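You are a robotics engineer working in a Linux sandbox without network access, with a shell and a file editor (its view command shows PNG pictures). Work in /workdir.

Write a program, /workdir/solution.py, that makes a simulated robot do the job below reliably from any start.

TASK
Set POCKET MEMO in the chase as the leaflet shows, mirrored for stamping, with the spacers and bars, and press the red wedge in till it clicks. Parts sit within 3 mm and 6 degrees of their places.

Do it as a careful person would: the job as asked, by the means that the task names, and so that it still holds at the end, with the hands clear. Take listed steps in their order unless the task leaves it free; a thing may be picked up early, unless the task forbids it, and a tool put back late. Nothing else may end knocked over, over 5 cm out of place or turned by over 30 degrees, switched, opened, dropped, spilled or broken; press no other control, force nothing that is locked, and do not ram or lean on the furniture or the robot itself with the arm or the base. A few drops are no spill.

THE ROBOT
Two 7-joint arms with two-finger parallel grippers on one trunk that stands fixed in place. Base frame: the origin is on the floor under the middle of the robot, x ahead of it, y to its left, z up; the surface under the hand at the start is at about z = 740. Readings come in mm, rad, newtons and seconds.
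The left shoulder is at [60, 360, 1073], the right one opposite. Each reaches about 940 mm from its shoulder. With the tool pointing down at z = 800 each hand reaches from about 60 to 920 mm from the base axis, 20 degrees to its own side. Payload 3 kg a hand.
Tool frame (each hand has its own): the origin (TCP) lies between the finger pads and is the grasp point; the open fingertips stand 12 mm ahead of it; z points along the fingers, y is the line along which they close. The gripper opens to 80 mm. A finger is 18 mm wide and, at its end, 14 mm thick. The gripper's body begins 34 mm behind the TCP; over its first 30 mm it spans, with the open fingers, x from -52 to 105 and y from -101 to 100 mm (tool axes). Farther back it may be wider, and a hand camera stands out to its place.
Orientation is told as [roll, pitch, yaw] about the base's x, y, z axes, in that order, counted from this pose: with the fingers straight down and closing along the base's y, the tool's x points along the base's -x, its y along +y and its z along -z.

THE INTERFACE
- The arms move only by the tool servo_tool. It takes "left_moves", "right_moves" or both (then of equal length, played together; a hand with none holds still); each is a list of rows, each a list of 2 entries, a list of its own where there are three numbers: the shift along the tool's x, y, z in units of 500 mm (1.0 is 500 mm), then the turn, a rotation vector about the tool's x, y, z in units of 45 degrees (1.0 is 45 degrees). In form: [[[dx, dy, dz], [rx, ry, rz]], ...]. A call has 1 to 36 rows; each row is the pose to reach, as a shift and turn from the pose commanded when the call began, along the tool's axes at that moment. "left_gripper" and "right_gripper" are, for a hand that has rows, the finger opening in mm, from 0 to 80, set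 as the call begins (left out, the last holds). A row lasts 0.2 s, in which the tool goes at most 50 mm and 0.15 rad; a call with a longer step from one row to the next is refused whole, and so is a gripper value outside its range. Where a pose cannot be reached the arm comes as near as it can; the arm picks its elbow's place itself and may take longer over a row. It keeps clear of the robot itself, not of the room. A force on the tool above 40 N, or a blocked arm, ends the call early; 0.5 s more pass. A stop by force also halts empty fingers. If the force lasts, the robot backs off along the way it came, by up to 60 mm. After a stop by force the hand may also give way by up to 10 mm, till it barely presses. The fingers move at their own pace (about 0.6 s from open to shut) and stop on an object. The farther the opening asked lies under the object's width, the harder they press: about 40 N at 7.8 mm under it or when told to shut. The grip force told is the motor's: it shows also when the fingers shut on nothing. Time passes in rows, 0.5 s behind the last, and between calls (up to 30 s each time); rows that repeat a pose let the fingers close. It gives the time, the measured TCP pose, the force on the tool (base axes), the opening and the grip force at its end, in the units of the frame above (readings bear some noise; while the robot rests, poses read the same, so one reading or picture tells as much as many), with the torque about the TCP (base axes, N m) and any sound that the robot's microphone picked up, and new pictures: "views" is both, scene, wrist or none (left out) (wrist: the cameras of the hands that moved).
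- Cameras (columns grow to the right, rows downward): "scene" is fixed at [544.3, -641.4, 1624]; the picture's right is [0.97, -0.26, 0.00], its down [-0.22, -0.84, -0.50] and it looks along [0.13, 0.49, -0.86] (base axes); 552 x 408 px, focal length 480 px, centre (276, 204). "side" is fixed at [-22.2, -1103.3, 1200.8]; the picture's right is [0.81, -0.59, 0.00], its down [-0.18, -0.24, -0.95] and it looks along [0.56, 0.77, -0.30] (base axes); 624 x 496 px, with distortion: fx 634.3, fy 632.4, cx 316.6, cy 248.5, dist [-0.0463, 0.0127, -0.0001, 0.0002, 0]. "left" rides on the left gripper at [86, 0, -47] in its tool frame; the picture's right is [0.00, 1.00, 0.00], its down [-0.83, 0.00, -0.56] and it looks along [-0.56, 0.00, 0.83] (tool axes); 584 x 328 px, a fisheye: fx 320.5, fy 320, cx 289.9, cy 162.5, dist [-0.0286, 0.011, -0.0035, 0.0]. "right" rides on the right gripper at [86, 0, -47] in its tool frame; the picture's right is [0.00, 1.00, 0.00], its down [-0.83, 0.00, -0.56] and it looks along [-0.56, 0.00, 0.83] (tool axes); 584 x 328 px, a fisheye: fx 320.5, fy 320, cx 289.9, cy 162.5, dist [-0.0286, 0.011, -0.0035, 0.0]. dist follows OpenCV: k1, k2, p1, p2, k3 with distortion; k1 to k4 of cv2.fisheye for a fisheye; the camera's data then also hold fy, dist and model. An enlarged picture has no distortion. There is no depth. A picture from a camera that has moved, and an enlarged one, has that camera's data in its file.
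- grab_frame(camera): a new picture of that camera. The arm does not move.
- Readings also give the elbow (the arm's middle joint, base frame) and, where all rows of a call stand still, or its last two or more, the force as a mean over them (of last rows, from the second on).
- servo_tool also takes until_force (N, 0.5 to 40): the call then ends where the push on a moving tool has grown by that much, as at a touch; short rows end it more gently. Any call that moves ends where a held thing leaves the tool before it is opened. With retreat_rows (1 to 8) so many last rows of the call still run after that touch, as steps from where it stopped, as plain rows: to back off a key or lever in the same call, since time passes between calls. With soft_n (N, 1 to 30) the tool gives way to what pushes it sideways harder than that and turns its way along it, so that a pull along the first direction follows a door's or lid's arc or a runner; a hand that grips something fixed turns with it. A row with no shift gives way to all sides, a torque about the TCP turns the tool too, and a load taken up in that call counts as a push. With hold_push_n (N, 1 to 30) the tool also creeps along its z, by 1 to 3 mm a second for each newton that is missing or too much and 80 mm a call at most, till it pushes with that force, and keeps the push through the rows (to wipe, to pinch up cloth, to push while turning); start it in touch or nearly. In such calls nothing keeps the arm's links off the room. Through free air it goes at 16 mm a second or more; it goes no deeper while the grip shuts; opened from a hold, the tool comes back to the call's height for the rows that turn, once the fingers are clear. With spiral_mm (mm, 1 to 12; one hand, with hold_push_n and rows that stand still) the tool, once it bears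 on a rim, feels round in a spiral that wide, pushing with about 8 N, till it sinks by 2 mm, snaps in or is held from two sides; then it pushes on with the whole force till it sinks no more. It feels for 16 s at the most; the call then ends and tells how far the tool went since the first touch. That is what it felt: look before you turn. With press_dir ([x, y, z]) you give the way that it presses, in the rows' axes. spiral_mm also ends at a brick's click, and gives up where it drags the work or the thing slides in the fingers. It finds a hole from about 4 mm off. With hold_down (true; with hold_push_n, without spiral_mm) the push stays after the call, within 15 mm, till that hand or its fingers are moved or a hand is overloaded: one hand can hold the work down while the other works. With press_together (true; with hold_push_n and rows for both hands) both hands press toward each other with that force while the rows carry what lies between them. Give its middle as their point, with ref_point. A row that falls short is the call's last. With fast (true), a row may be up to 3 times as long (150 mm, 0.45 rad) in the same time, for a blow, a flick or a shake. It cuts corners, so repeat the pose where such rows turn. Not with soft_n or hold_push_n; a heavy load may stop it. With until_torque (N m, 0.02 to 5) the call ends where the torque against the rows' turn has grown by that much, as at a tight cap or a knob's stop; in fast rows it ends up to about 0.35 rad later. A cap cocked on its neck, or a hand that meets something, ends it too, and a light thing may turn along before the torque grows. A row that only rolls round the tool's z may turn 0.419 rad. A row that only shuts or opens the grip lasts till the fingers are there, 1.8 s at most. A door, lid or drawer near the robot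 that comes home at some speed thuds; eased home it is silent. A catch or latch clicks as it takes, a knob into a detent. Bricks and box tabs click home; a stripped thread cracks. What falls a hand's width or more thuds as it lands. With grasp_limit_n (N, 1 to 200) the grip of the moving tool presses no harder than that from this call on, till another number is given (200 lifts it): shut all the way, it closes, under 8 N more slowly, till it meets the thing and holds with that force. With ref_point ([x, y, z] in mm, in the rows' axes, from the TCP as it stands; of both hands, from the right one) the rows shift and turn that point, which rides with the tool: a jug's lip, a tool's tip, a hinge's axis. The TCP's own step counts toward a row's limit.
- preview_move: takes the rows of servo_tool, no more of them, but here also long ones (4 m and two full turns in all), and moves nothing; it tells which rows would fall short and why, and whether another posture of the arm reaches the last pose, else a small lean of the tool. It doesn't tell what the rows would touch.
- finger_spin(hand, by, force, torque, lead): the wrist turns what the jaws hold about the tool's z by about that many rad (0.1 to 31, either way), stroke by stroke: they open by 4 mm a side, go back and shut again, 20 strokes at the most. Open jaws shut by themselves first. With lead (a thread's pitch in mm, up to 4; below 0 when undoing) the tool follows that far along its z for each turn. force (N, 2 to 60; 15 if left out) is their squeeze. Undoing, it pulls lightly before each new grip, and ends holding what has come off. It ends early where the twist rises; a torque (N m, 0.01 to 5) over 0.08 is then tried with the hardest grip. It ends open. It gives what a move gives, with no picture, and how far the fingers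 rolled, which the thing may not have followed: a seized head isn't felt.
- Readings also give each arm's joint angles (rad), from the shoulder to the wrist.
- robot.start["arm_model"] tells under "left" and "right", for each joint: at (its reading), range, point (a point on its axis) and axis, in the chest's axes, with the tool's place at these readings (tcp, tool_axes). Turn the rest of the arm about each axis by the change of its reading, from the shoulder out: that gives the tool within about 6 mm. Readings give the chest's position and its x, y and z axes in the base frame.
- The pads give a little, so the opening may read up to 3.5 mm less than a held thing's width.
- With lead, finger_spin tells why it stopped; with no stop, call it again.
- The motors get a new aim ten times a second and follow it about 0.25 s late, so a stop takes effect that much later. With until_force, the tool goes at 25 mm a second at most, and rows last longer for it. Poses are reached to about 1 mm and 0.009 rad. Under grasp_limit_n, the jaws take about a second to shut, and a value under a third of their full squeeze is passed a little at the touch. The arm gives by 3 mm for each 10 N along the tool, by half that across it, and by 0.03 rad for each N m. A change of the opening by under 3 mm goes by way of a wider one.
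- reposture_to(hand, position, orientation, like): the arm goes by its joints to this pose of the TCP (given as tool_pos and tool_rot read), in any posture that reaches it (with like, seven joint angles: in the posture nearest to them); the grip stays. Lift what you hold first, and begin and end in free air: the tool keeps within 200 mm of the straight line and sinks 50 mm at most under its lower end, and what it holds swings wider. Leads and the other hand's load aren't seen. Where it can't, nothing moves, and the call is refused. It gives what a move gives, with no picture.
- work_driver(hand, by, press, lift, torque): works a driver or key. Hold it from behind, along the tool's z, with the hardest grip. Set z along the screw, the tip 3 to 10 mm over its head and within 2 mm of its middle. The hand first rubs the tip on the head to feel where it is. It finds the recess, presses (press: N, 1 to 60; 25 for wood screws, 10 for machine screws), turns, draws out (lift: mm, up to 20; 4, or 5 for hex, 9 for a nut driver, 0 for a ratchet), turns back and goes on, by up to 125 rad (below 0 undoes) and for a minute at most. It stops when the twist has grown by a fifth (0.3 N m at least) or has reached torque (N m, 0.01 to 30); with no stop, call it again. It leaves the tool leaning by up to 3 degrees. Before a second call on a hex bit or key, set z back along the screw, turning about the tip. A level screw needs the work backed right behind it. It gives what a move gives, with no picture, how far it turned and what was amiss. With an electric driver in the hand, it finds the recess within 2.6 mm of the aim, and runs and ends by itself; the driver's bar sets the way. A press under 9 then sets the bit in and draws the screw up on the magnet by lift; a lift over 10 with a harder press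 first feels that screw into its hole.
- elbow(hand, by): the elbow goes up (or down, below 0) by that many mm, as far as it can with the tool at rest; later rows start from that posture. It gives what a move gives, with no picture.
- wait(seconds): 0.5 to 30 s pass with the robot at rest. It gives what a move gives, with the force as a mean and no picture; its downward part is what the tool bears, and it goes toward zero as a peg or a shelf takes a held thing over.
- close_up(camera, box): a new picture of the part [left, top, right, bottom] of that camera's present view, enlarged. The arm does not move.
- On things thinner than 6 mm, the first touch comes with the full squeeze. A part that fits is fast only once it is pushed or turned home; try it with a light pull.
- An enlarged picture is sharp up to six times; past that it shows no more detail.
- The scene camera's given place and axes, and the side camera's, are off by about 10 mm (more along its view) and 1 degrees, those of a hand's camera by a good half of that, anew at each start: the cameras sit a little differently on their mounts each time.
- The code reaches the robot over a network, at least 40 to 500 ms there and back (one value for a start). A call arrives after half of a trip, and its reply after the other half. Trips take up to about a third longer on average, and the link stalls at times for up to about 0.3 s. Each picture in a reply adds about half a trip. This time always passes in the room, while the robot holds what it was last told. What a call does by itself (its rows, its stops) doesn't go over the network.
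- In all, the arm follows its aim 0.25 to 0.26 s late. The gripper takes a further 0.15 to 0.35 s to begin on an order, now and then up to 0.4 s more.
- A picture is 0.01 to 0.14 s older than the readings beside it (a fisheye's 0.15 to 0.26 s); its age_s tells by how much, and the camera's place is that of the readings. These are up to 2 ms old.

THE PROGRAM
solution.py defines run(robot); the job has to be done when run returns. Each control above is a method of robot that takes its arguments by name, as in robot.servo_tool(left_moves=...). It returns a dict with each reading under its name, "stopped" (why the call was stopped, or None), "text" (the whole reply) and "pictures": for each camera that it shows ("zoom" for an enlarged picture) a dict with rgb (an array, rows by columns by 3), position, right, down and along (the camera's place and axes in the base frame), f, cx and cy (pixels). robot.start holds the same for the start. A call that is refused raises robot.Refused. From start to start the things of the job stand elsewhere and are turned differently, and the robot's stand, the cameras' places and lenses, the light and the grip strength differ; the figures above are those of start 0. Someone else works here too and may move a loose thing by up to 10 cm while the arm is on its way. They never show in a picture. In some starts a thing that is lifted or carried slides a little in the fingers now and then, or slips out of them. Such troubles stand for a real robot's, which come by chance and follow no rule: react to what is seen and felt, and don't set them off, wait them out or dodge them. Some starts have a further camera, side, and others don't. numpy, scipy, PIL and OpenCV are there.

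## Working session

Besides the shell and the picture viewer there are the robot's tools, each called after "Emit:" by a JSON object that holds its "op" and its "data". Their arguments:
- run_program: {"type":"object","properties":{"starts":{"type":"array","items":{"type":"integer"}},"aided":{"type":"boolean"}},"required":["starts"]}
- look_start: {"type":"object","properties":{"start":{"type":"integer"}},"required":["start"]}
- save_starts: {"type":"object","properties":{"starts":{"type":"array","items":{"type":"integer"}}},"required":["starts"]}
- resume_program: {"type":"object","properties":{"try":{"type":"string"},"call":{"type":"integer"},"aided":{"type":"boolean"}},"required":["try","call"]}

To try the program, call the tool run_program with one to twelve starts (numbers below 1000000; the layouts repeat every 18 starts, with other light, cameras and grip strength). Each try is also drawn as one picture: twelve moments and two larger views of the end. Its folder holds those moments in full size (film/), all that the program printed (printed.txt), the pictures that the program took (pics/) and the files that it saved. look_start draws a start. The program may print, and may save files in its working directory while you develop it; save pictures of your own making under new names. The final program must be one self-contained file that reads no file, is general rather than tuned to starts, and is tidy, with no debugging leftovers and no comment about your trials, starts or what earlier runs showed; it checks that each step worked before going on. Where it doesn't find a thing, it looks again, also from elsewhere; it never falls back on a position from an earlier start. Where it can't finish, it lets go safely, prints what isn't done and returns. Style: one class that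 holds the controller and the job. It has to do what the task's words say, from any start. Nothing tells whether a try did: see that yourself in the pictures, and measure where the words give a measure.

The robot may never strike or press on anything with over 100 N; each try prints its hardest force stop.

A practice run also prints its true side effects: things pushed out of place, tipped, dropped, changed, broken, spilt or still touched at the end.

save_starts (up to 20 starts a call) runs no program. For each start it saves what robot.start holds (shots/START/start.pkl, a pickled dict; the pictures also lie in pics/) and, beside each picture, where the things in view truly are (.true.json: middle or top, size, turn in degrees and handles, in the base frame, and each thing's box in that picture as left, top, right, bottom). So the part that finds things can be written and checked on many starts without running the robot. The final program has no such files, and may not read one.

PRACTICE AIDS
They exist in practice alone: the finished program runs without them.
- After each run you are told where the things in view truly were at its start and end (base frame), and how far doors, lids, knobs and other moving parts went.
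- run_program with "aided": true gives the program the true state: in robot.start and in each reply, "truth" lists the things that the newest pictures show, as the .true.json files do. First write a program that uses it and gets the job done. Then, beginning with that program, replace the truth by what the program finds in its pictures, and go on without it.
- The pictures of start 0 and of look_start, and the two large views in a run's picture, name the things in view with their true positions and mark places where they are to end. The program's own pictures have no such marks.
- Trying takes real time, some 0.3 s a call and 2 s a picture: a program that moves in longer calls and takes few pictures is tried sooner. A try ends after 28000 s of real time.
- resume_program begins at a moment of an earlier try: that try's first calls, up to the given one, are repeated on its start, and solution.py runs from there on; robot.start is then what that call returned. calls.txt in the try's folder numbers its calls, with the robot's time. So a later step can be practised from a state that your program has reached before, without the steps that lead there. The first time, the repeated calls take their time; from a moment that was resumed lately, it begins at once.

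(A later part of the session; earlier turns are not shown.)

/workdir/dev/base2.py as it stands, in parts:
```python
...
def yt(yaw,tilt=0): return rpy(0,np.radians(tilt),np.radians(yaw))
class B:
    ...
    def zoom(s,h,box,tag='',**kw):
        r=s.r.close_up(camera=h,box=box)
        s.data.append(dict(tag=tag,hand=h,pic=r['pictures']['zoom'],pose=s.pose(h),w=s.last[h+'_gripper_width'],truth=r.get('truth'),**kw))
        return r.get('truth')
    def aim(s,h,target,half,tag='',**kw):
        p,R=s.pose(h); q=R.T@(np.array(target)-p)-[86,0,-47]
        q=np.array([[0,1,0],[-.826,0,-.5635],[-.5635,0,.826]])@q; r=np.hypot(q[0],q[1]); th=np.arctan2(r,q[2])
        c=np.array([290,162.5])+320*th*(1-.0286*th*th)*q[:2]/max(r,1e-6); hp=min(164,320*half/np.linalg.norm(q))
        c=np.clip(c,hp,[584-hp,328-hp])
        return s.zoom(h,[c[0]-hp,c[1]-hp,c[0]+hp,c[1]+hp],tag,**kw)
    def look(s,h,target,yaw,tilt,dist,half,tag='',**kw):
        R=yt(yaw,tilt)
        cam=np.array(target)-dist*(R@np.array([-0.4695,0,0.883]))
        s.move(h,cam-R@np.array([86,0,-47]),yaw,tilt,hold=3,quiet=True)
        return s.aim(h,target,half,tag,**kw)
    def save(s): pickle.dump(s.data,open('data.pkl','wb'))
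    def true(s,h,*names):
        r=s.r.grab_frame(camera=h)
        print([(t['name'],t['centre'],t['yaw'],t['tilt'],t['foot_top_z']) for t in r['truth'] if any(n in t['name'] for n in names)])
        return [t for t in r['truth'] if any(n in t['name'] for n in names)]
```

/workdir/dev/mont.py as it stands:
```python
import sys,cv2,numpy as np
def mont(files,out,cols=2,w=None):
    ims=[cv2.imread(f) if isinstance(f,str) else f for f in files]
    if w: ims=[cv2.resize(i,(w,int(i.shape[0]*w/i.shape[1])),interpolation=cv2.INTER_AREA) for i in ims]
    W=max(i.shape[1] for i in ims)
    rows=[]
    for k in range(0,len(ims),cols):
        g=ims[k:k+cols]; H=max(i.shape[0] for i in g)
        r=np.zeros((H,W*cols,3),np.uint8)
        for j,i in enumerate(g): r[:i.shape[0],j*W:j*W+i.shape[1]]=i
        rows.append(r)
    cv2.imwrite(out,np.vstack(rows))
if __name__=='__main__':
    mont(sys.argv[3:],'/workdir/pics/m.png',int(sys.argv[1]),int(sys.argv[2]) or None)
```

```bash
mkdir -p /workdir/src; cd /workdir; cat > src/a_vision.py <<'EOF'
"""Sets POCKET MEMO in a type chase as the leaflet shows and locks it with the wedge.

Lengths are in mm, angles in rad, and poses are 4 x 4 matrices in the base frame.
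A part's frame lies in the middle of its body: x along the line of type, y toward
the head of the letter, z up.  The chase's frame lies in the middle of its floor,
with y toward its tab.
"""
from functools import lru_cache
from itertools import product
from types import SimpleNamespace

import cv2
import numpy as np
from numpy.linalg import inv, norm
from scipy import ndimage
from scipy.optimize import least_squares
from scipy.spatial.transform import Rotation

DEG = np.pi / 180
UP = np.array([0.0, 0.0, 1.0])

# The kit.  N and F are spare sorts, known only so that they are left alone.
SIZE = {
    "P": (15.0, 22, 22), "O": (18.8, 22, 22), "C": (16.6, 22, 22), "K": (17.7, 22, 22),
    "E": (14.0, 22, 22), "T": (15.8, 22, 22), "M": (21.2, 22, 22),
    "N": (19.6, 22, 22), "F": (13.0, 22, 22),
    "spacer": (11.4, 22, 17), "wide bar": (98, 16, 14), "narrow bar": (98, 10, 14),
    "wedge": (50, 14, 17),
}
RELIEF = 1.3
GLYPH = {  # outlines of the mirrored faces, with the metal to the left
    "P": ["6.3,8.5 -1.2,8.5 -3.7,7.8 -5.5,5.9 -6.3,3 -5.6,.3 -3.5,-1.8 -1.1,-2.4 3.5,-2.4"
          " 3.5,-8.5 6.3,-8.5",
          "3.5,5.7 3.5,.4 -1,.4 -2.8,1.3 -3.4,3 -2.8,4.8 -1,5.7"],
    "O": ["8.1,2.9 7.3,5.7 5.3,7.7 2.6,8.5 -2.6,8.5 -5.3,7.7 -7.3,5.7 -8.1,2.9 -8.1,-2.9"
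          " -7.3,-5.7 -5.3,-7.7 -2.6,-8.5 2.6,-8.5 5.3,-7.7 7.3,-5.7 8.1,-2.9",
          "5.3,2.8 5.3,-2.8 4.4,-4.8 2.4,-5.7 -2.4,-5.7 -4.4,-4.8 -5.3,-2.8 -5.3,2.8"
          " -4.4,4.8 -2.4,5.7 2.4,5.7 4.4,4.8"],
    "C": ["7.1,3.6 5.5,6.7 2,8.5 -2.4,8.5 -5.4,6.7 -7.2,3 -4.9,2.1 -3.5,4.7 -1.9,5.7 1.2,5.7"
          " 3.1,5 4.3,3.2 4.3,-3.2 3.1,-5 1.2,-5.7 -1.9,-5.7 -3.5,-4.7 -4.9,-2.1 -7.2,-3"
          " -5.4,-6.7 -2.4,-8.5 2,-8.5 5.5,-6.7 7.1,-3.6"],
    "K": ["7.6,8.5 4.8,8.5 4.8,.9 -4.4,8.5 -7.6,8.5 -7.6,7.5 -.1,1.2 -7.6,-7.5 -7.6,-8.5"
          " -4.8,-8.5 2.1,-.5 4.8,-2.8 4.8,-8.5 7.6,-8.5"],
    "E": ["5.8,8.5 -5.8,8.5 -5.8,5.7 3,5.7 3,1.4 -4.5,1.4 -4.5,-1.4 3,-1.4 3,-5.7 -5.8,-5.7"
          " -5.8,-8.5 5.8,-8.5"],
    "T": ["6.7,8.5 -6.7,8.5 -6.7,5.7 -1.4,5.7 -1.4,-8.5 1.4,-8.5 1.4,5.7 6.7,5.7"],
    "M": ["9.4,8.4 6.6,8.4 6.5,7.3 0,-1.1 -6.5,7.3 -6.6,8.4 -9.4,8.4 -9.4,-8.5 -6.6,-8.5"
          " -6.6,2.9 0,-5.8 6.6,2.9 6.6,-8.5 9.4,-8.5"],
    "N": ["8.6,8.4 5.8,8.4 5.8,7.6 -5.8,-3.7 -5.8,8.4 -8.6,8.4 -8.6,-8.4 -5.8,-8.4 -5.8,-7.6"
          " 5.8,3.7 5.8,-8.4 8.6,-8.4"],
    "F": ["5.3,8.5 -5.3,8.5 -5.3,5.7 2.5,5.7 2.5,1.4 -4.1,1.4 -4.1,-1.4 2.5,-1.4 2.5,-8.5"
          " 5.3,-8.5"],
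}
INNER_WIDTH, INNER_DEPTH, WALL, WALL_HEIGHT, FLOOR_HEIGHT = 99.0, 85.0, 12.0, 11.0, 8.0
GALLEY_WIDTH, GALLEY_FLOOR, GALLEY_RIM = 190.0, 4.0, 9.0
LEAFLET_WIDTH, LEAFLET_LENGTH, LEAFLET_SLOPE = 420.0, 325.0, 55 * DEG

# Weights on the logarithms of red, green and blue under which a material stands out.
BRIGHT, DARK, STEEL, RED, BRASS, GREY = (1, 0, 0), (-1, 0, 0), (0, 0, 1), (1, -1, 0), (1, 0, -1), (-1, 0, 1)

# A finger, in the tool frame.
TIP, PAD_HALF_WIDTH, FINGER_THICKNESS = 12.0, 9.0, 14.5


# ---------------------------------------------------------------- geometry

def frame(position=(0, 0, 0), yaw=0.0, pitch=0.0, roll=0.0):
    pose = np.eye(4)
    pose[:3, :3] = Rotation.from_euler("xyz", [roll, pitch, yaw]).as_matrix()
    pose[:3, 3] = position
    return pose


def apply(pose, points):
    return np.asarray(points, float) @ pose[:3, :3].T + pose[:3, 3]


def nudged(pose, change):
    """The pose shifted by change[:3] and turned about its origin by change[3:], in base axes."""
    result = pose.copy()
    result[:3, 3] += change[:3]
    if len(change) > 3:
        result[:3, :3] = Rotation.from_rotvec(change[3:]).as_matrix() @ pose[:3, :3]
    return result


def heading(vector):
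    return np.arctan2(vector[1], vector[0])


def wrap(angle, period=2 * np.pi):
    return (angle + period / 2) % period - period / 2


def hidden(points, eye, solids):
    """Which points a list of (pose, size) boxes hides from the eye."""
    result = np.zeros(len(points), bool)
    for pose, size in solids:
        start = apply(inv(pose), points)
        ray = apply(inv(pose), eye) - start
        ray = ray / norm(ray, axis=1, keepdims=True) + 1e-9
        half = np.array(size) / 2 - 0.05
        one, other = (-half - start) / ray, (half - start) / ray
        enter, leave = np.minimum(one, other).max(1), np.maximum(one, other).min(1)
        result |= leave > np.maximum(enter, 1.0)
    return result


def clearance(points, solids):
    """The distance of each point from the nearest of the boxes, below zero inside one."""
    result = np.full(np.shape(points)[:-1], np.inf)
    for pose, size in solids:
        beyond = abs((points - pose[:3, 3]) @ pose[:3, :3]) - np.array(size) / 2
        distance = norm(np.maximum(beyond, 0), axis=-1) + np.minimum(beyond.max(-1), 0)
        result = np.minimum(result, distance)
    return result


def placed(pose, solids):
    return [(pose @ local, size) for local, size in solids]


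def finger_solids(opening):
    solids = []
    for side in (-1, 1):
        solids.append((frame((0, side * (opening / 2 + 8), 1.5)), (19.5, 15.2, 22.5)))
        solids.append((frame((0, side * (opening / 2 + 18), -21)), (23, 20, 32)))
    return solids


# ---------------------------------------------------------------- edge models

def edge_pieces(start, end, faces, polarity, length):
    """Cuts an edge into rows of (start, end, the normals of its two faces, polarity)."""
    start, end = np.array(start, float), np.array(end, float)
    count = max(1, round(norm(end - start) / length))
    inset = min(0.12, 1.5 / norm(end - start))
    cuts = start + np.linspace(inset, 1 - inset, count + 1)[:, None] * (end - start)
    return [(a, b, *faces, polarity) for a, b in zip(cuts, cuts[1:])]


def box_edges(width, depth, bottom, top, length, polarity=0, hollow=False):
    corners = [(width / 2, depth / 2), (-width / 2, depth / 2), (-width / 2, -depth / 2), (width / 2, -depth / 2)]
    sides = np.array([(0, 1, 0), (-1, 0, 0), (0, -1, 0), (1, 0, 0)]) * (-1 if hollow else 1)
    rows = []
    for i in range(4):
        a, b = corners[i - 1], corners[i]
        rows += edge_pieces((*a, top), (*b, top), (UP, sides[i - 1]), polarity, length)
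        if not hollow:
            rows += edge_pieces((*a, bottom), (*b, bottom), (-UP, sides[i - 1]), 0, length)
            rows += edge_pieces((*b, bottom), (*b, top), (sides[i - 1], sides[i]), 0, length)
    return rows


@lru_cache(None)
def model(kind):
    """The edges and the solid boxes of a part or of the chase, in its own frame."""
    if kind == "chase":
        width, depth = INNER_WIDTH + 2 * WALL, INNER_DEPTH + 2 * WALL
        rows = box_edges(width, depth, -FLOOR_HEIGHT, WALL_HEIGHT, 9)
        rows += box_edges(INNER_WIDTH, INNER_DEPTH, 0, WALL_HEIGHT, 9, hollow=True)
        solids = [(frame((0, 0, -FLOOR_HEIGHT / 2)), (width, depth, FLOOR_HEIGHT)),
                  (frame((0, depth / 2 + 7, -2)), (40, 14, 12))]
        for side in (-1, 1):
            solids.append((frame((side * (width - WALL) / 2, 0, WALL_HEIGHT / 2)), (WALL, depth, WALL_HEIGHT)))
            solids.append((frame((0, side * (depth - WALL) / 2, WALL_HEIGHT / 2)), (width, WALL, WALL_HEIGHT)))
    else:
        width, depth, height = SIZE[kind]
        rows = box_edges(width, depth, -height / 2, height / 2, 3.5 + width / 30, -(kind in GLYPH))
        for outline in outlines(kind):
            points = [(x, y, height / 2 + RELIEF) for x, y in outline]
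            for a, b in zip(points, points[1:] + points[:1]):
                if norm(np.subtract(a, b)) > 1.7:
                    rows += edge_pieces(a, b, (UP, UP), 1, 4)
        solids = [(frame(), SIZE[kind])]
    start, end, face, other, polarity = (np.array(column, float) for column in zip(*rows))
    return SimpleNamespace(start=start, end=end, faces=np.stack([face, other], 1), polarity=polarity,
                           solids=solids, radius=norm(start, axis=1).max())


def outlines(kind):
    return [np.array([point.split(",") for point in text.split()], float) for text in GLYPH.get(kind, [])]


# ---------------------------------------------------------------- fitting models to pictures

def project(view, points, camera=None):
    local = apply(inv(view.camera if camera is None else camera), points)
    return view.centre + view.focal * local[..., :2] / np.maximum(local[..., 2:], 1.0)


def scan_edges(view, shape, pose, solids, reach):
    """The contrast across each visible edge of a model, up to reach mm to either side."""
    start, end = apply(pose, shape.start), apply(pose, shape.end)
    eye = view.camera[:3, 3]
    sight = eye - (start + end) / 2
    facing = np.einsum("nij,nj->ni", shape.faces @ pose[:3, :3].T, sight / norm(sight, axis=1, keepdims=True))
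    a, b = project(view, start), project(view, end)
    limit = np.array(view.image.shape[1::-1]) - 4
    solids = solids + view.fingers + placed(pose, shape.solids)
    keep = (facing.max(1) > 0.08) & (norm(b - a, axis=1) > 1.5)
    keep &= (np.minimum(a, b) > 3).all(1) & (np.maximum(a, b) < limit).all(1)
    keep &= ~hidden(start, eye, solids) & ~hidden(end, eye, solids)
    if keep.sum() < 6:
        return None
    a, along = a[keep], (b - a)[keep]
    normal = along[:, ::-1] * (1, -1) / norm(along, axis=1, keepdims=True)
    scale = view.focal / max(apply(inv(view.camera), pose[:3, 3])[2], 30)
    steps = int(2 * max(reach * scale, 2.5))
    offsets = np.arange(-steps, steps + 1) / 2
    grid = (a[:, None, None] + np.linspace(0, 1, 10)[:, None, None] * along[:, None, None]
            + offsets[:, None] * normal[:, None, None]).reshape(-1, len(offsets), 2).astype(np.float32)
    colours = cv2.remap(view.image, grid, None, cv2.INTER_LINEAR, borderMode=cv2.BORDER_REPLICATE)
    slope = 2 * np.gradient(colours.reshape(len(a), 10, -1, 3).mean(1), axis=1)
    contrast = norm(slope, axis=2) * (slope[..., 0] * shape.polarity[keep, None] >= 0)
    points = ((start + end) / 2)[keep]
    return SimpleNamespace(points=points, pixels=project(view, points), normal=normal, offsets=offsets,
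                           contrast=contrast, scale=scale)


def nearest_edges(scan):
    """The offset in pixels of the likeliest edge in each scanned strip, and a weight for it."""
    contrast, offsets = scan.contrast, scan.offsets
    strength = contrast / (contrast + 5)
    peak = (contrast[:, 1:-1] >= contrast[:, :-2]) & (contrast[:, 1:-1] > contrast[:, 2:])
    merit = peak * (strength * np.exp(-(offsets / offsets[-1]) ** 2))[:, 1:-1]
    rows, best = np.arange(len(contrast)), merit.argmax(1) + 1
    before, at, after = (contrast[rows, best + k] for k in (-1, 0, 1))
    between = np.clip((before - after) / np.minimum(before - 2 * at + after, -1e-6), -1, 1) / 4
    return offsets[best] + between, strength[rows, best] * (merit.max(1) > 0) * (at > 1.2)


def edge_motion(view, scan, origin):
    """How far each scanned edge moves in the picture for a small shift and turn of its model."""
    moves = [np.broadcast_to(axis, scan.points.shape) for axis in np.eye(3)]
    moves += [np.cross(axis, scan.points - origin) for axis in np.eye(3)]
    return np.stack([((project(view, scan.points + 1e-3 * move) - scan.pixels) * scan.normal).sum(1) * 1e3
                     for move in moves], 1)


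def fit(views, kind, pose, solids=(), reach=4.0, turn=8 * DEG, axes=np.eye(3), slack=(0.7, 0.002)):
    """Lays a model's edges on those in the views; gives the pose and the share of edges found.

    The pose is searched along the first two axes and about the third.  Slack is how far
    (mm, rad) it may be expected to lie out of that plane.
    """
    shape, solids = model(kind), list(solids)
    basis = np.kron(np.eye(2), axes)
    lost = SimpleNamespace(pose=pose, share=0.0, found=0, sought=0)
    step = max(0.3, reach / 12)
    shifts = np.linspace(-reach, reach, 2 * round(reach / step) + 1)
    turns = np.linspace(-turn, turn, 2 * min(12, int(np.ceil(turn * shape.radius / step / 1.5))) + 1)
    trials = np.array([(x, y, 0, 0, 0, angle) for x, y, angle in product(shifts, shifts, turns)]) @ basis.T
    votes = np.zeros(len(trials))
    for view in views:
        scan = scan_edges(view, shape, pose, solids, 1.5 * reach + turn * shape.radius)
        if scan:
            strength = scan.contrast / (scan.contrast + 6)
            strength = ndimage.maximum_filter1d(strength, 2 * round(step * scan.scale) + 1, axis=1)
            index = np.rint(2 * edge_motion(view, scan, pose[:3, 3]) @ trials.T).astype(int)
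            index = np.clip(index + len(scan.offsets) // 2, 0, len(scan.offsets) - 1)
            votes += np.take_along_axis(strength, index, 1).sum(0)
    pose = nudged(pose, trials[votes.argmax()])

    prior = basis @ np.diag(np.array([3, 3, slack[0], slack[1], slack[1], 0.2]) ** -2.0) @ basis.T
    moved = np.zeros(6)
    for width in (2 * step, 0.5, 0.35, 0.3, 0.3):
        matrix, pull, found, sought = prior.copy(), -prior @ moved, 0, 0
        for view in views:
            scan = scan_edges(view, shape, pose, solids, width)
            if scan:
                offset, weight = nearest_edges(scan)
                motion = edge_motion(view, scan, pose[:3, 3])
                found += ((weight > 0) & (abs(offset) < max(1.0, 0.17 * scan.scale))).sum()
                sought += len(offset)
                weight = weight / (1 + (2.5 * offset / scan.offsets[-1]) ** 2)
                matrix += motion.T @ (motion * weight[:, None])
                pull += motion.T @ (offset * weight)
        if not sought:
            return lost
        change = np.linalg.solve(matrix, pull)
        pose, moved = nudged(pose, change), moved + change
    return SimpleNamespace(pose=pose, share=found / sought, found=found, sought=sought)


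def fit_mount(views, mount, chase):
    """Finds how a camera sits on its hand, and where the chase lies, from several views of it."""
    def unpack(x):
        return mount @ nudged(frame(), x[:6]), nudged(chase, (*x[6:9], 0, 0, x[9]))

    def misfit(x):
        seat, pose = unpack(x)
        errors = [((project(view, apply(pose, points), view.tool @ seat) - pixels) * normal).sum(1) * weight
                  for view, points, pixels, normal, weight in edges]
        return np.concatenate(errors + [x[:3] / 8, x[3:6] / 0.02, x[8:9] / 3])

    state = np.zeros(10)
    for reach in (20, 6, 0, 0, 0):
        seat, pose = unpack(state)
        edges = []
        for view in views:
            view.camera = view.tool @ seat
            seen = pose
            if reach:
                seen = max((fit([view], "chase", nudged(pose, UP * rise * reach), reach=reach, slack=(5, 0.02))
                            for rise in (-0.6, -0.3, 0, 0.3, 0.6)), key=lambda result: result.share).pose
            scan = scan_edges(view, model("chase"), seen, [], 0.7)
            if scan:
                offset, weight = nearest_edges(scan)
                edges.append((view, apply(inv(seen), scan.points), scan.pixels + offset[:, None] * scan.normal,
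                              scan.normal, np.sqrt(weight)))
        state = least_squares(misfit, state, loss="soft_l1" if reach else "cauchy", f_scale=0.5,
                              x_scale=[1, 1, 1, .01, .01, .01, 1, 1, 1, .01]).x
    seat, pose = unpack(state)
    for view in views:
        view.camera = view.tool @ seat
    return seat, fit(views, "chase", pose, reach=0.6, turn=0)


# ---------------------------------------------------------------- finding things in pictures

def top_view(view, centre, half, step):
    """The logarithm of the view's colours on a level square (columns along x); NaN where unseen."""
    ticks = np.arange(-round(half / step), round(half / step) + 1) * step
    points = np.stack([*np.meshgrid(ticks, ticks), np.zeros((len(ticks),) * 2)], -1) + centre
    blur = 0.4 * step * view.focal / norm(view.camera[:3, 3] - centre)
    image = np.log(cv2.GaussianBlur(view.image, (0, 0), max(blur - 0.4, 0.1)) + 12)
    for pose, size in view.fingers:
        corners = apply(pose, np.array(list(product((-0.55, 0.55), repeat=3))) * size)
        cv2.fillConvexPoly(image, cv2.convexHull(project(view, corners).astype(np.int32)), (np.nan,) * 3)
    return cv2.remap(image, project(view, points).astype(np.float32), None, cv2.INTER_LINEAR,
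                     borderValue=(np.nan,) * 3)


def pattern(width, depth, polygons, step):
    """A picture of polygons (ones) on a rectangle of ground (zeros), columns along x."""
    count = np.array([round(width / step), round(depth / step)])
    fine = np.zeros(8 * count[::-1], np.uint8)
    cv2.fillPoly(fine, [np.rint(np.array(p) * 8 / step + 4 * count - 0.5).astype(np.int32) for p in polygons], 255)
    coarse = cv2.resize(fine.astype(np.float32) / 255, tuple(count), interpolation=cv2.INTER_AREA)
    return cv2.GaussianBlur(coarse, (0, 0), 0.6)


def rectangle(width, depth, y=0.0):
    return np.array([(1, 1), (-1, 1), (-1, -1), (1, -1)]) * (width / 2, depth / 2) + (0, y)


def match(top, centre, step, colour, patterns, yaws, least, faint=0.1):
    """Where named patterns show in a top view, as (score, name, pose), the best first.

    Contrast below about faint counts for little.
    """
    image = (top @ np.array(colour, np.float32))
    middle = (len(image) - 1) / 2
    side = int(1.42 * len(image))
    chequer = (np.indices((side, side)).sum(0) % 2 * 2 - 1).astype(np.float32)
    hits = []
    for yaw in yaws:
        turn = frame(yaw=yaw)[:2, :2]
        turned = cv2.warpAffine(image, np.c_[turn, middle - turn @ np.full(2, (side - 1) / 2)], (side, side),
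                                flags=cv2.INTER_LINEAR | cv2.WARP_INVERSE_MAP, borderValue=np.nan)
        left, upper, width, height = cv2.boundingRect(np.isfinite(turned).astype(np.uint8))
        turned = np.where(np.isfinite(turned), turned + faint * chequer, np.nanmean(image) + 2 * chequer)
        turned = turned[upper:upper + height, left:left + width].astype(np.float32)
        for name, picture in patterns.items():
            if height <= len(picture) or width <= picture.shape[1]:
                continue
            score = cv2.matchTemplate(turned, picture, cv2.TM_CCOEFF_NORMED)
            for row, column in np.argwhere((score > least) & (score == cv2.dilate(score, np.ones((9, 9))))):
                pixel = np.array([left + column, upper + row]) + (np.array(picture.shape[::-1]) - side) / 2
                hits.append((score[row, column], name, frame(centre + (*(turn @ pixel * step), 0), yaw)))
    return sorted(hits, key=lambda hit: -hit[0])


def distinct(hits, distance):
    kept = []
    for hit in hits:
        if all(norm(hit[2][:2, 3] - other[2][:2, 3]) > distance for other in kept):
            kept.append(hit)
    return kept


def along_sight(view, point, height):
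    """The place at that height on the line of sight through a point."""
    eye = view.camera[:3, 3]
    return eye + (point - eye) * (height - eye[2]) / (point[2] - eye[2])
EOF
cat > dev/load.py <<'EOF'
import sys,pickle,glob,time; sys.path.insert(0,'/workdir/src'); sys.path.insert(0,'/workdir/dev')
from a_vision import *
from mont import mont
np.set_printoptions(suppress=True,linewidth=200,precision=3)
M0=np.eye(4); M0[:3,:3]=Rotation.from_matrix(np.array([[0,1,0],[-.8261,0,-.5635],[-.5635,0,.8261]]).T).as_matrix(); M0[:3,3]=[86,0,-47]
def mkview(d,mount=M0):
    pic=d['pic']; tool=np.eye(4); tool[:3,3]=d['pose'][0]
    tool[:3,:3]=Rotation.from_matrix(np.array([pic['right'],pic['down'],pic['along']]).T).as_matrix()@M0[:3,:3].T
    return SimpleNamespace(hand=d['hand'],tool=tool,camera=tool@mount,focal=pic['f'],centre=np.array([pic['cx'],pic['cy']]),rgb=pic['rgb'],
        image=cv2.GaussianBlur(pic['rgb'].astype(np.float32),(0,0),0.8),fingers=placed(tool,finger_solids(d['w'])))
def draw(view,items,solids=[]):
    im=np.clip(view.image[:,:,::-1]*1.2,0,255).astype(np.uint8).copy()
    for kind,pose in items:
        s=scan_edges(view,model(kind),pose,list(solids),.3)
        if s:
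            o,w=nearest_edges(s)
            for p,oo,ww in zip(s.pixels,o,w): cv2.circle(im,tuple(np.round(p*16).astype(int)),28,(0,255,0) if ww>0 and abs(oo)<max(1,.17*s.scale) else (0,0,255),-1,cv2.LINE_AA,4)
    return im
EOF
cat > dev/t1.py <<'EOF'
from load import *
NAME={'blank spacer':'spacer','locking wedge':'wedge','wide bar':'wide bar','narrow bar':'narrow bar',**{f'letter {c.lower()} type':c for c in GLYPH}}
if __name__=='__main__':
 for run in sys.argv[1:]:
    D=pickle.load(open(f'/workdir/runs/{run}/data.pkl','rb'))
    c=np.mean([t['centre'] for t in D[-1]['things'] if 'galley' in t['name']],axis=0)+[-27,0,4]
    M={}
    for h in ('left','right'):
        t0=time.time()
        M[h],r=fit_mount([mkview(d) for d in D if d['tag']=='chase' and d['hand']==h],M0,frame(c,-np.pi/2))
        print(h,M[h][:3,3],Rotation.from_matrix(M[h][:3,:3]@M0[:3,:3].T).as_rotvec(),r.pose[:3,3],heading(r.pose[:,0])/DEG,r.share,time.time()-t0)
    for d in D:
        if d['tag']!='piece' or d['thing']['name'] not in NAME or d['thing']['tilt']: continue
        t=d['thing']; k=NAME[t['name']]; v=mkview(d,M[d['hand']])
        p=frame([*t['centre'][:2],t['foot_top_z'][0]+SIZE[k][2]/2],t['yaw']*DEG)
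        r=fit([v],k,p,slack=(3,.002))
        print('  ',d['hand'][0],k[:6],p[:2,3],(r.pose-p)[:3,3].round(1),round(wrap(heading(r.pose[:,0])-t['yaw']*DEG)/DEG,1),round(r.share,2),r.sought)
EOF
python3 dev/t1.py 007_start12 007_start7
```

```text
left [ 85.066  -3.807 -48.543] [ 0.007 -0.007  0.003] [569.775 -29.953 747.216] -90.15022432220302 0.888671875 2.0072810649871826
right [ 87.416  -3.703 -36.291] [0.006 0.004 0.   ] [569.704 -30.138 747.237] -90.0199821527988 0.880859375 1.8124942779541016
   r P [688. -85.] [-0.4  0.4 -1. ] -0.4 0.92 71
   r O [ 654. -251.] [ 0.1  0.4 -0.7] -1.1 0.86 73
   r C [ 434. -152.] [-0.7 -0.5 -0.7] -0.4 0.85 68
   r K [ 552. -407.] [-0.7 -0.  -1.2] 0.1 0.95 55
   r spacer [ 458. -314.] [ 0.6  0.3 -3.7] -0.0 0.95 39
   r M [432. -69.] [-0.1 -0.4 -0.7] -0.2 0.98 65
   r O [ 386. -244.] [-0.5 -0.3 -0.3] -0.7 0.92 63
   r narrow [ 779. -397.] [-0.2  0.6 -1.1] -0.9 0.52 48
   r wedge [ 677. -382.] [-0.4  0.4 -1.1] 0.2 0.64 42
   r F [ 544. -160.] [-0.4 -0.3 -0.8] 0.2 1.0 64
   l E [441.  67.] [ 0.3  0.4 -1.1] 0.1 0.96 71
   l T [668.  16.] [ 0.2 -0.1 -1.2] -0.5 0.94 48
   l E [614. 306.] [ 0.4 -0.2 -1. ] -0.6 0.87 61
   l M [609. 241.] [-0.1  0.  -0.4] 0.1 0.92 65
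   l spacer [414. 301.] [ 0.4  0.6 -2.2] 0.1 0.69 29
   l wide b [401. 255.] [0.4 1.5 3.9] -0.3 0.94 32
   l N [655. 165.] [-0.1 -0.  -0.6] 0.1 0.87 61
left [ 93.766  -4.769 -61.156] [-0.011 -0.021  0.034] [570.874 -29.106 768.124] -92.99175419151022 0.525390625 1.8161747455596924
right [ 81.445   2.915 -45.86 ] [ 0.009 -0.002 -0.024] [569.799 -29.743 747.374] -89.54531704321458 0.888671875 1.745880365371704
   r P [ 457. -290.] [-0.1  0.3 -0.4] 0.3 0.95 59
   r K [ 466. -131.] [ 0.3  0.1 -1.1] 1.0 0.89 55
   r T [ 643. -491.] [-0.3  0.9  0.4] -0.2 0.94 49
   r spacer [ 535. -315.] [ 0.1  0.2 -2. ] 0.5 0.94 32
   r M [433. -65.] [-0.5  0.  -0.7] 0.3 0.92 65
   r O [685. -87.] [ 0.1  0.1 -0.1] 0.5 0.89 63
   r narrow [ 468. -443.] [ 0.5 -0.3 -2.4] 0.3 0.96 48
   r wedge [ 778. -391.] [ 0.6  0.6 -0.6] 0.2 0.9 48
   r F [ 564. -186.] [ 0.4  0.5 -0.1] 0.8 0.96 52
   l O [444.  43.] [-2.3  3.4  2.2] -4.9 0.41 63
   l C [438. 218.] [-3.2  1.4  3.7] -3.4 0.42 59
   l E [574. 220.] [-4.   2.5  4.8] -3.2 0.49 59
   l E [433. 337.] [-3.3  1.   4.1] -2.7 0.56 59
   l M [710. 307.] [-2.2 -0.1 -1.1] -2.9 0.37 65
   l spacer [542. 304.] [-2.9  1.5  1.3] 0.0 0.59 29
   l wide b [608. 324.] [-1.9  4.   2.2] -3.2 0.64 50
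   l N [666. 154.] [-2.8  1.9  1.9] -2.9 0.41 61
```

```bash
cd /workdir; cat > dev/t2.py <<'EOF'
from load import *
D=pickle.load(open(f'/workdir/runs/007_start7/data.pkl','rb'))
c=np.mean([t['centre'] for t in D[-1]['things'] if 'galley' in t['name']],axis=0)+[-27,0,4]
ims=[]
for v in [mkview(d) for d in D if d['tag']=='chase' and d['hand']=='left']:
    rs=[fit([v],'chase',frame(c+[0,0,z],-np.pi/2),reach=20,slack=(5,.02)) for z in (-12,-6,0,6,12)]
    print([(r.pose[:3,3].round(),round(r.share,2)) for r in rs],c)
EOF
python3 dev/t2.py | sed 's/array//g; s/np.float64//g'
```

```text
[(([569., -25., 735.]), (0.57)), (([566., -23., 742.]), (0.36)), (([573., -23., 749.]), (0.64)), (([572., -23., 751.]), (0.55)), (([569., -23., 760.]), (0.31))] [586.5 -43.5 748. ]
[(([577., -27., 737.]), (0.55)), (([578., -26., 743.]), (0.54)), (([577., -23., 748.]), (0.38)), (([577., -26., 753.]), (0.52)), (([576., -25., 759.]), (0.41))] [586.5 -43.5 748. ]
[(([581., -36., 734.]), (0.62)), (([578., -35., 740.]), (0.55)), (([576., -36., 750.]), (0.69)), (([575., -35., 753.]), (0.39)), (([573., -33., 759.]), (0.44))] [586.5 -43.5 748. ]
[(([581., -27., 735.]), (0.75)), (([579., -26., 741.]), (0.64)), (([576., -25., 749.]), (0.3)), (([576., -24., 754.]), (0.9)), (([574., -27., 760.]), (0.74))] [586.5 -43.5 748. ]
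[(([581., -38., 737.]), (0.53)), (([580., -37., 741.]), (0.58)), (([577., -35., 753.]), (0.96)), (([577., -35., 753.]), (0.95)), (([576., -33., 758.]), (0.68))] [586.5 -43.5 748. ]
```

```bash
cd /workdir; python3 - <<'EOF'
s=open('src/a_vision.py').read()
a=s.index('def fit_mount'); b=s.index('# ---------------------------------------------------------------- finding things')
s=s[:a]+'''def fit_mount(views, mount, chase):
    """Finds how a camera sits on its hand, and where the chase lies, from several views of it."""
    def unpack(x):
        seat = mount @ nudged(frame(), x[:6])
        for view in views:
            view.camera = view.tool @ seat
        return seat, nudged(chase, (*x[6:9], 0, 0, x[9]))

    def misfit(x):
        pose = unpack(x)[1]
        errors = [((project(view, apply(pose, points)) - pixels) * normal).sum(1) * weight
                  for view, points, pixels, normal, weight in edges]
        return np.concatenate(errors + [x[:3] / 8, x[3:6] / 0.02, x[8:9] / 3])

    state = np.zeros(10)
    for stage, reach in enumerate((10, 8, 5, 3, 1.5, 0.7, 0.7, 0.7)):
        pose = unpack(state)[1]
        edges = []
        for view in views:
            seen = pose
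            if stage == 0:
                seen = find_chase(top_view(view, pose[:3, 3], 130, 2), pose[:3, 3], 2)
            scan = seen is not None and scan_edges(view, model("chase"), seen, [], reach)
            if scan:
                offset, weight = nearest_edges(scan)
                if reach > 2:
                    offset = scan.offsets[scan.contrast.argmax(1)]
                    weight = scan.outline * (scan.contrast.max(1) / scan.contrast.max()) ** 2
                edges.append((view, apply(inv(seen), scan.points), scan.pixels + offset[:, None] * scan.normal,
                              scan.normal, np.sqrt(weight)))
        state = least_squares(misfit, state, loss="soft_l1" if reach > 2 else "cauchy", f_scale=0.5,
                              x_scale=[1, 1, 1, .01, .01, .01, 1, 1, 1, .01]).x
    seat, pose = unpack(state)
    return seat, fit(views, "chase", pose, reach=0.6, turn=0)


'''+s[b:]
s=s.replace('''def project(view, points, camera=None):
    local = apply(inv(view.camera if camera is None else camera), points)''','''def project(view, points):
    local = apply(inv(view.camera), points)''')
s=s.replace("contrast=contrast, scale=scale)","contrast=contrast, scale=scale, outline=facing.min(1)[keep] < 0)")
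s=s.replace("turns = np.linspace(-turn, turn, 2 * min(12, int(np.ceil(turn * shape.radius / step / 1.5))) + 1)","turns = np.linspace(-turn, turn, 2 * min(12, int(np.ceil(turn * shape.radius / step / 1.5))) + 1)")
s+='''

def find_chase(top, centre, step):
    """The rough pose of the chase in a top view, or None.  Its brass tab tells which way it faces."""
    width, depth = INNER_WIDTH + 2 * WALL, INNER_DEPTH + 2 * WALL
    shape = {"chase": pattern(width + 20, depth + 20, [rectangle(width + 2, depth + 2)], step)}
    hits = match(top, centre, step, np.add(GREY, np.multiply(DARK, 0.4)), shape, np.arange(0, 180, 3) * DEG, 0.6)
    if not hits:
        return None

    def brass_at_tab(pose):
        spots = apply(pose, [(x, depth / 2 + y, 0) for x in (-12, -4, 4, 12) for y in (6, 9, 12)])
        pixels = (spots - centre)[:, 1::-1].T / step + (len(top) - 1) / 2
        return np.nan_to_num(ndimage.map_coordinates(top @ BRASS, pixels, order=0)).mean()

    return max((hits[0][2], hits[0][2] @ frame(yaw=np.pi)), key=brass_at_tab)


def find_galleys(top, centre, step):
    shape = {"galley": pattern(GALLEY_WIDTH + 24, GALLEY_WIDTH + 24, [rectangle(GALLEY_WIDTH, GALLEY_WIDTH)], step)}
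    hits = match(top, centre, step, GREY, shape, np.arange(-45, 45, 2) * DEG, 0.6)
    return [pose for _, _, pose in distinct(hits, 150)]


def find_leaflet(top, centre, step):
    """The middle of the leaflet's lower edge, with y pointing away from the reader, or None."""
    shape = {"foot": pattern(LEAFLET_WIDTH + 50, 36, [rectangle(LEAFLET_WIDTH, 18, 9)], step)}
    hits = match(top, centre, step, STEEL, shape, np.arange(-135, -45, 1.5) * DEG, 0.55)
    return hits[0][2] if hits else None


def find_types(view, centre, half, table):
    """Upright types within half of centre, as (score, letter, pose of the face at a nominal height)."""
    def search(middle, reach, step, turn, least):
        faces = {letter: pattern(SIZE[letter][0] - 0.5, 21, outlines(letter), step) for letter in GLYPH}
        return match(top_view(view, middle, reach, step), middle, step, BRIGHT, faces,
                     np.arange(0, 360, turn) * DEG, least, faint=0.12)

    rough = distinct(search(np.array([*centre[:2], table + 25]), half, 1.0, 15, 0.62), 9)
    hits = [hit for _, _, pose in rough for hit in search(pose[:3, 3], 20, 0.4, 5, 0.74)[:1]]
    return distinct(sorted(hits, key=lambda hit: -hit[0]), 9)


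def restings():
    """The turns that put a plain block on each of its three kinds of face."""
    return [frame(), frame(pitch=np.pi / 2), frame(roll=np.pi / 2)]


def extent(kind, pose):
    """How far a part reaches along the base axes."""
    return abs(pose[:3, :3]) @ SIZE[kind]


def find_blocks(view, centre, half, table, kind, colour):
    """Likely places of a plain block, as (score, index of its resting, pose of the top face)."""
    step, turn = (1.0, 15) if max(SIZE[kind]) < 30 else (1.5, 4)
    faces = {}
    for index, rest in enumerate(restings()):
        width, depth, height = extent(kind, rest)
        if height < 30:
            faces[index] = pattern(width + 10, depth + 10, [rectangle(width, depth)], step)
    middle = np.array([*centre[:2], table + 15])
    hits = match(top_view(view, middle, half, step), middle, step, colour, faces,
                 np.arange(0, 180, turn) * DEG, 0.45, faint=0.06)
    return distinct(hits, 0.6 * max(SIZE[kind]))
'''
open('src/a_vision.py','w').write(s)
EOF
python3 dev/t1.py 007_start12 007_start7 007_start13 | grep -v '^  '
cat dev/base2.py > solution.py; cat >> solution.py <<'EOF'
def run(robot):
    b=B(robot); things=[]
    def note(T):
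        for t in T or []:
            if not any(t['name']==u['name'] and np.linalg.norm(np.subtract(t['centre'],u['centre']))<10 for u in things): things.append(t)
    note(robot.start['truth'])
    park={'left':[380,390,1080],'right':[380,-460,1080]}
    for h in park: b.move(h,park[h],quiet=True)
    for h,ys in (('right',(-470,-165)),('left',(400,125))):
        for y,far in ((ys[0],0),(ys[1],0),(ys[1],1),(ys[0],1)):
            tilt=5 if far else 34
            b.move(h,np.array([630 if far else 510,y,1130])-yt(0,tilt)@[86,0,-47],0,tilt,hold=3,quiet=True)
            note(b.zoom(h,[166,0,414,248] if far else [126,0,454,328],'survey'))
        b.move(h,park[h],0,0,quiet=True)
    gs=[t['centre'] for t in things if 'galley' in t['name']]
    c=np.mean(gs,axis=0)+[-30,0,15]
    for h,sg in (('right',1),('left',-1)):
        az=np.degrees(np.arctan2(c[1]+360*sg,c[0]-60))
        for dy in (-100*sg,100*sg):
            b.move(h,c+[-50,dy,220],0,0,hold=3,quiet=True); b.aim(h,c,100,'chase')
        for yaw,tilt,d in [(90*sg,0,190),(90*sg,34,190),(az+170*sg,25,240)]:
            note(b.look(h,c,yaw,tilt,d,95,'chase'))
        b.move(h,[500,-300*sg,1000],0,0,quiet=True)
        for t in things:
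            x,y,z=t['centre']
            if not any(k in t['name'] for k in ('letter','spacer','bar','wedge')) or (y<=0)!=(h=='right'): continue
            r=np.hypot(x-60,y+360*sg); az=np.degrees(np.arctan2(y+360*sg,x-60))
            tilt=np.clip((740-r)/4,-28,0)
            b.look(h,[x,y,755],az,tilt,190,70 if 'bar' in t['name'] else 45,'piece',thing=t)
        b.move(h,park[h],0,0,quiet=True)
    b.data.append(dict(tag='truth',things=things))
    b.save()
EOF
cp solution.py dev/collect.py
```

```text
left [ 85.069  -3.8   -48.547] [ 0.007 -0.007  0.003] [569.775 -29.952 747.222] -90.15246618013491 0.888671875 0.5265035629272461
right [ 155.662   83.937 -261.792] [0.093 0.028 0.082] [507.097  18.605 953.345] 176.75078304332615 0.27628865979381445 0.634817361831665
left [ 82.866 -75.325 -52.021] [-0.261 -0.007 -0.036] [567.402 -24.914 758.731] -93.08477526058341 0.3084677419354839 0.584453821182251
right [ 81.441   2.912 -45.86 ] [ 0.009 -0.002 -0.024] [569.8   -29.743 747.374] -89.5472386544095 0.88671875 0.49370646476745605
left [ 81.254  -1.101 -47.615] [-0.005 -0.002 -0.006] [570.236 -79.846 747.336] -90.17870472798003 0.904296875 0.49210286140441895
right [ 88.358  -2.357 -56.766] [-0.011 -0.012  0.008] [570.186 -79.911 747.572] -90.36817869775028 0.94140625 0.4751152992248535
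```

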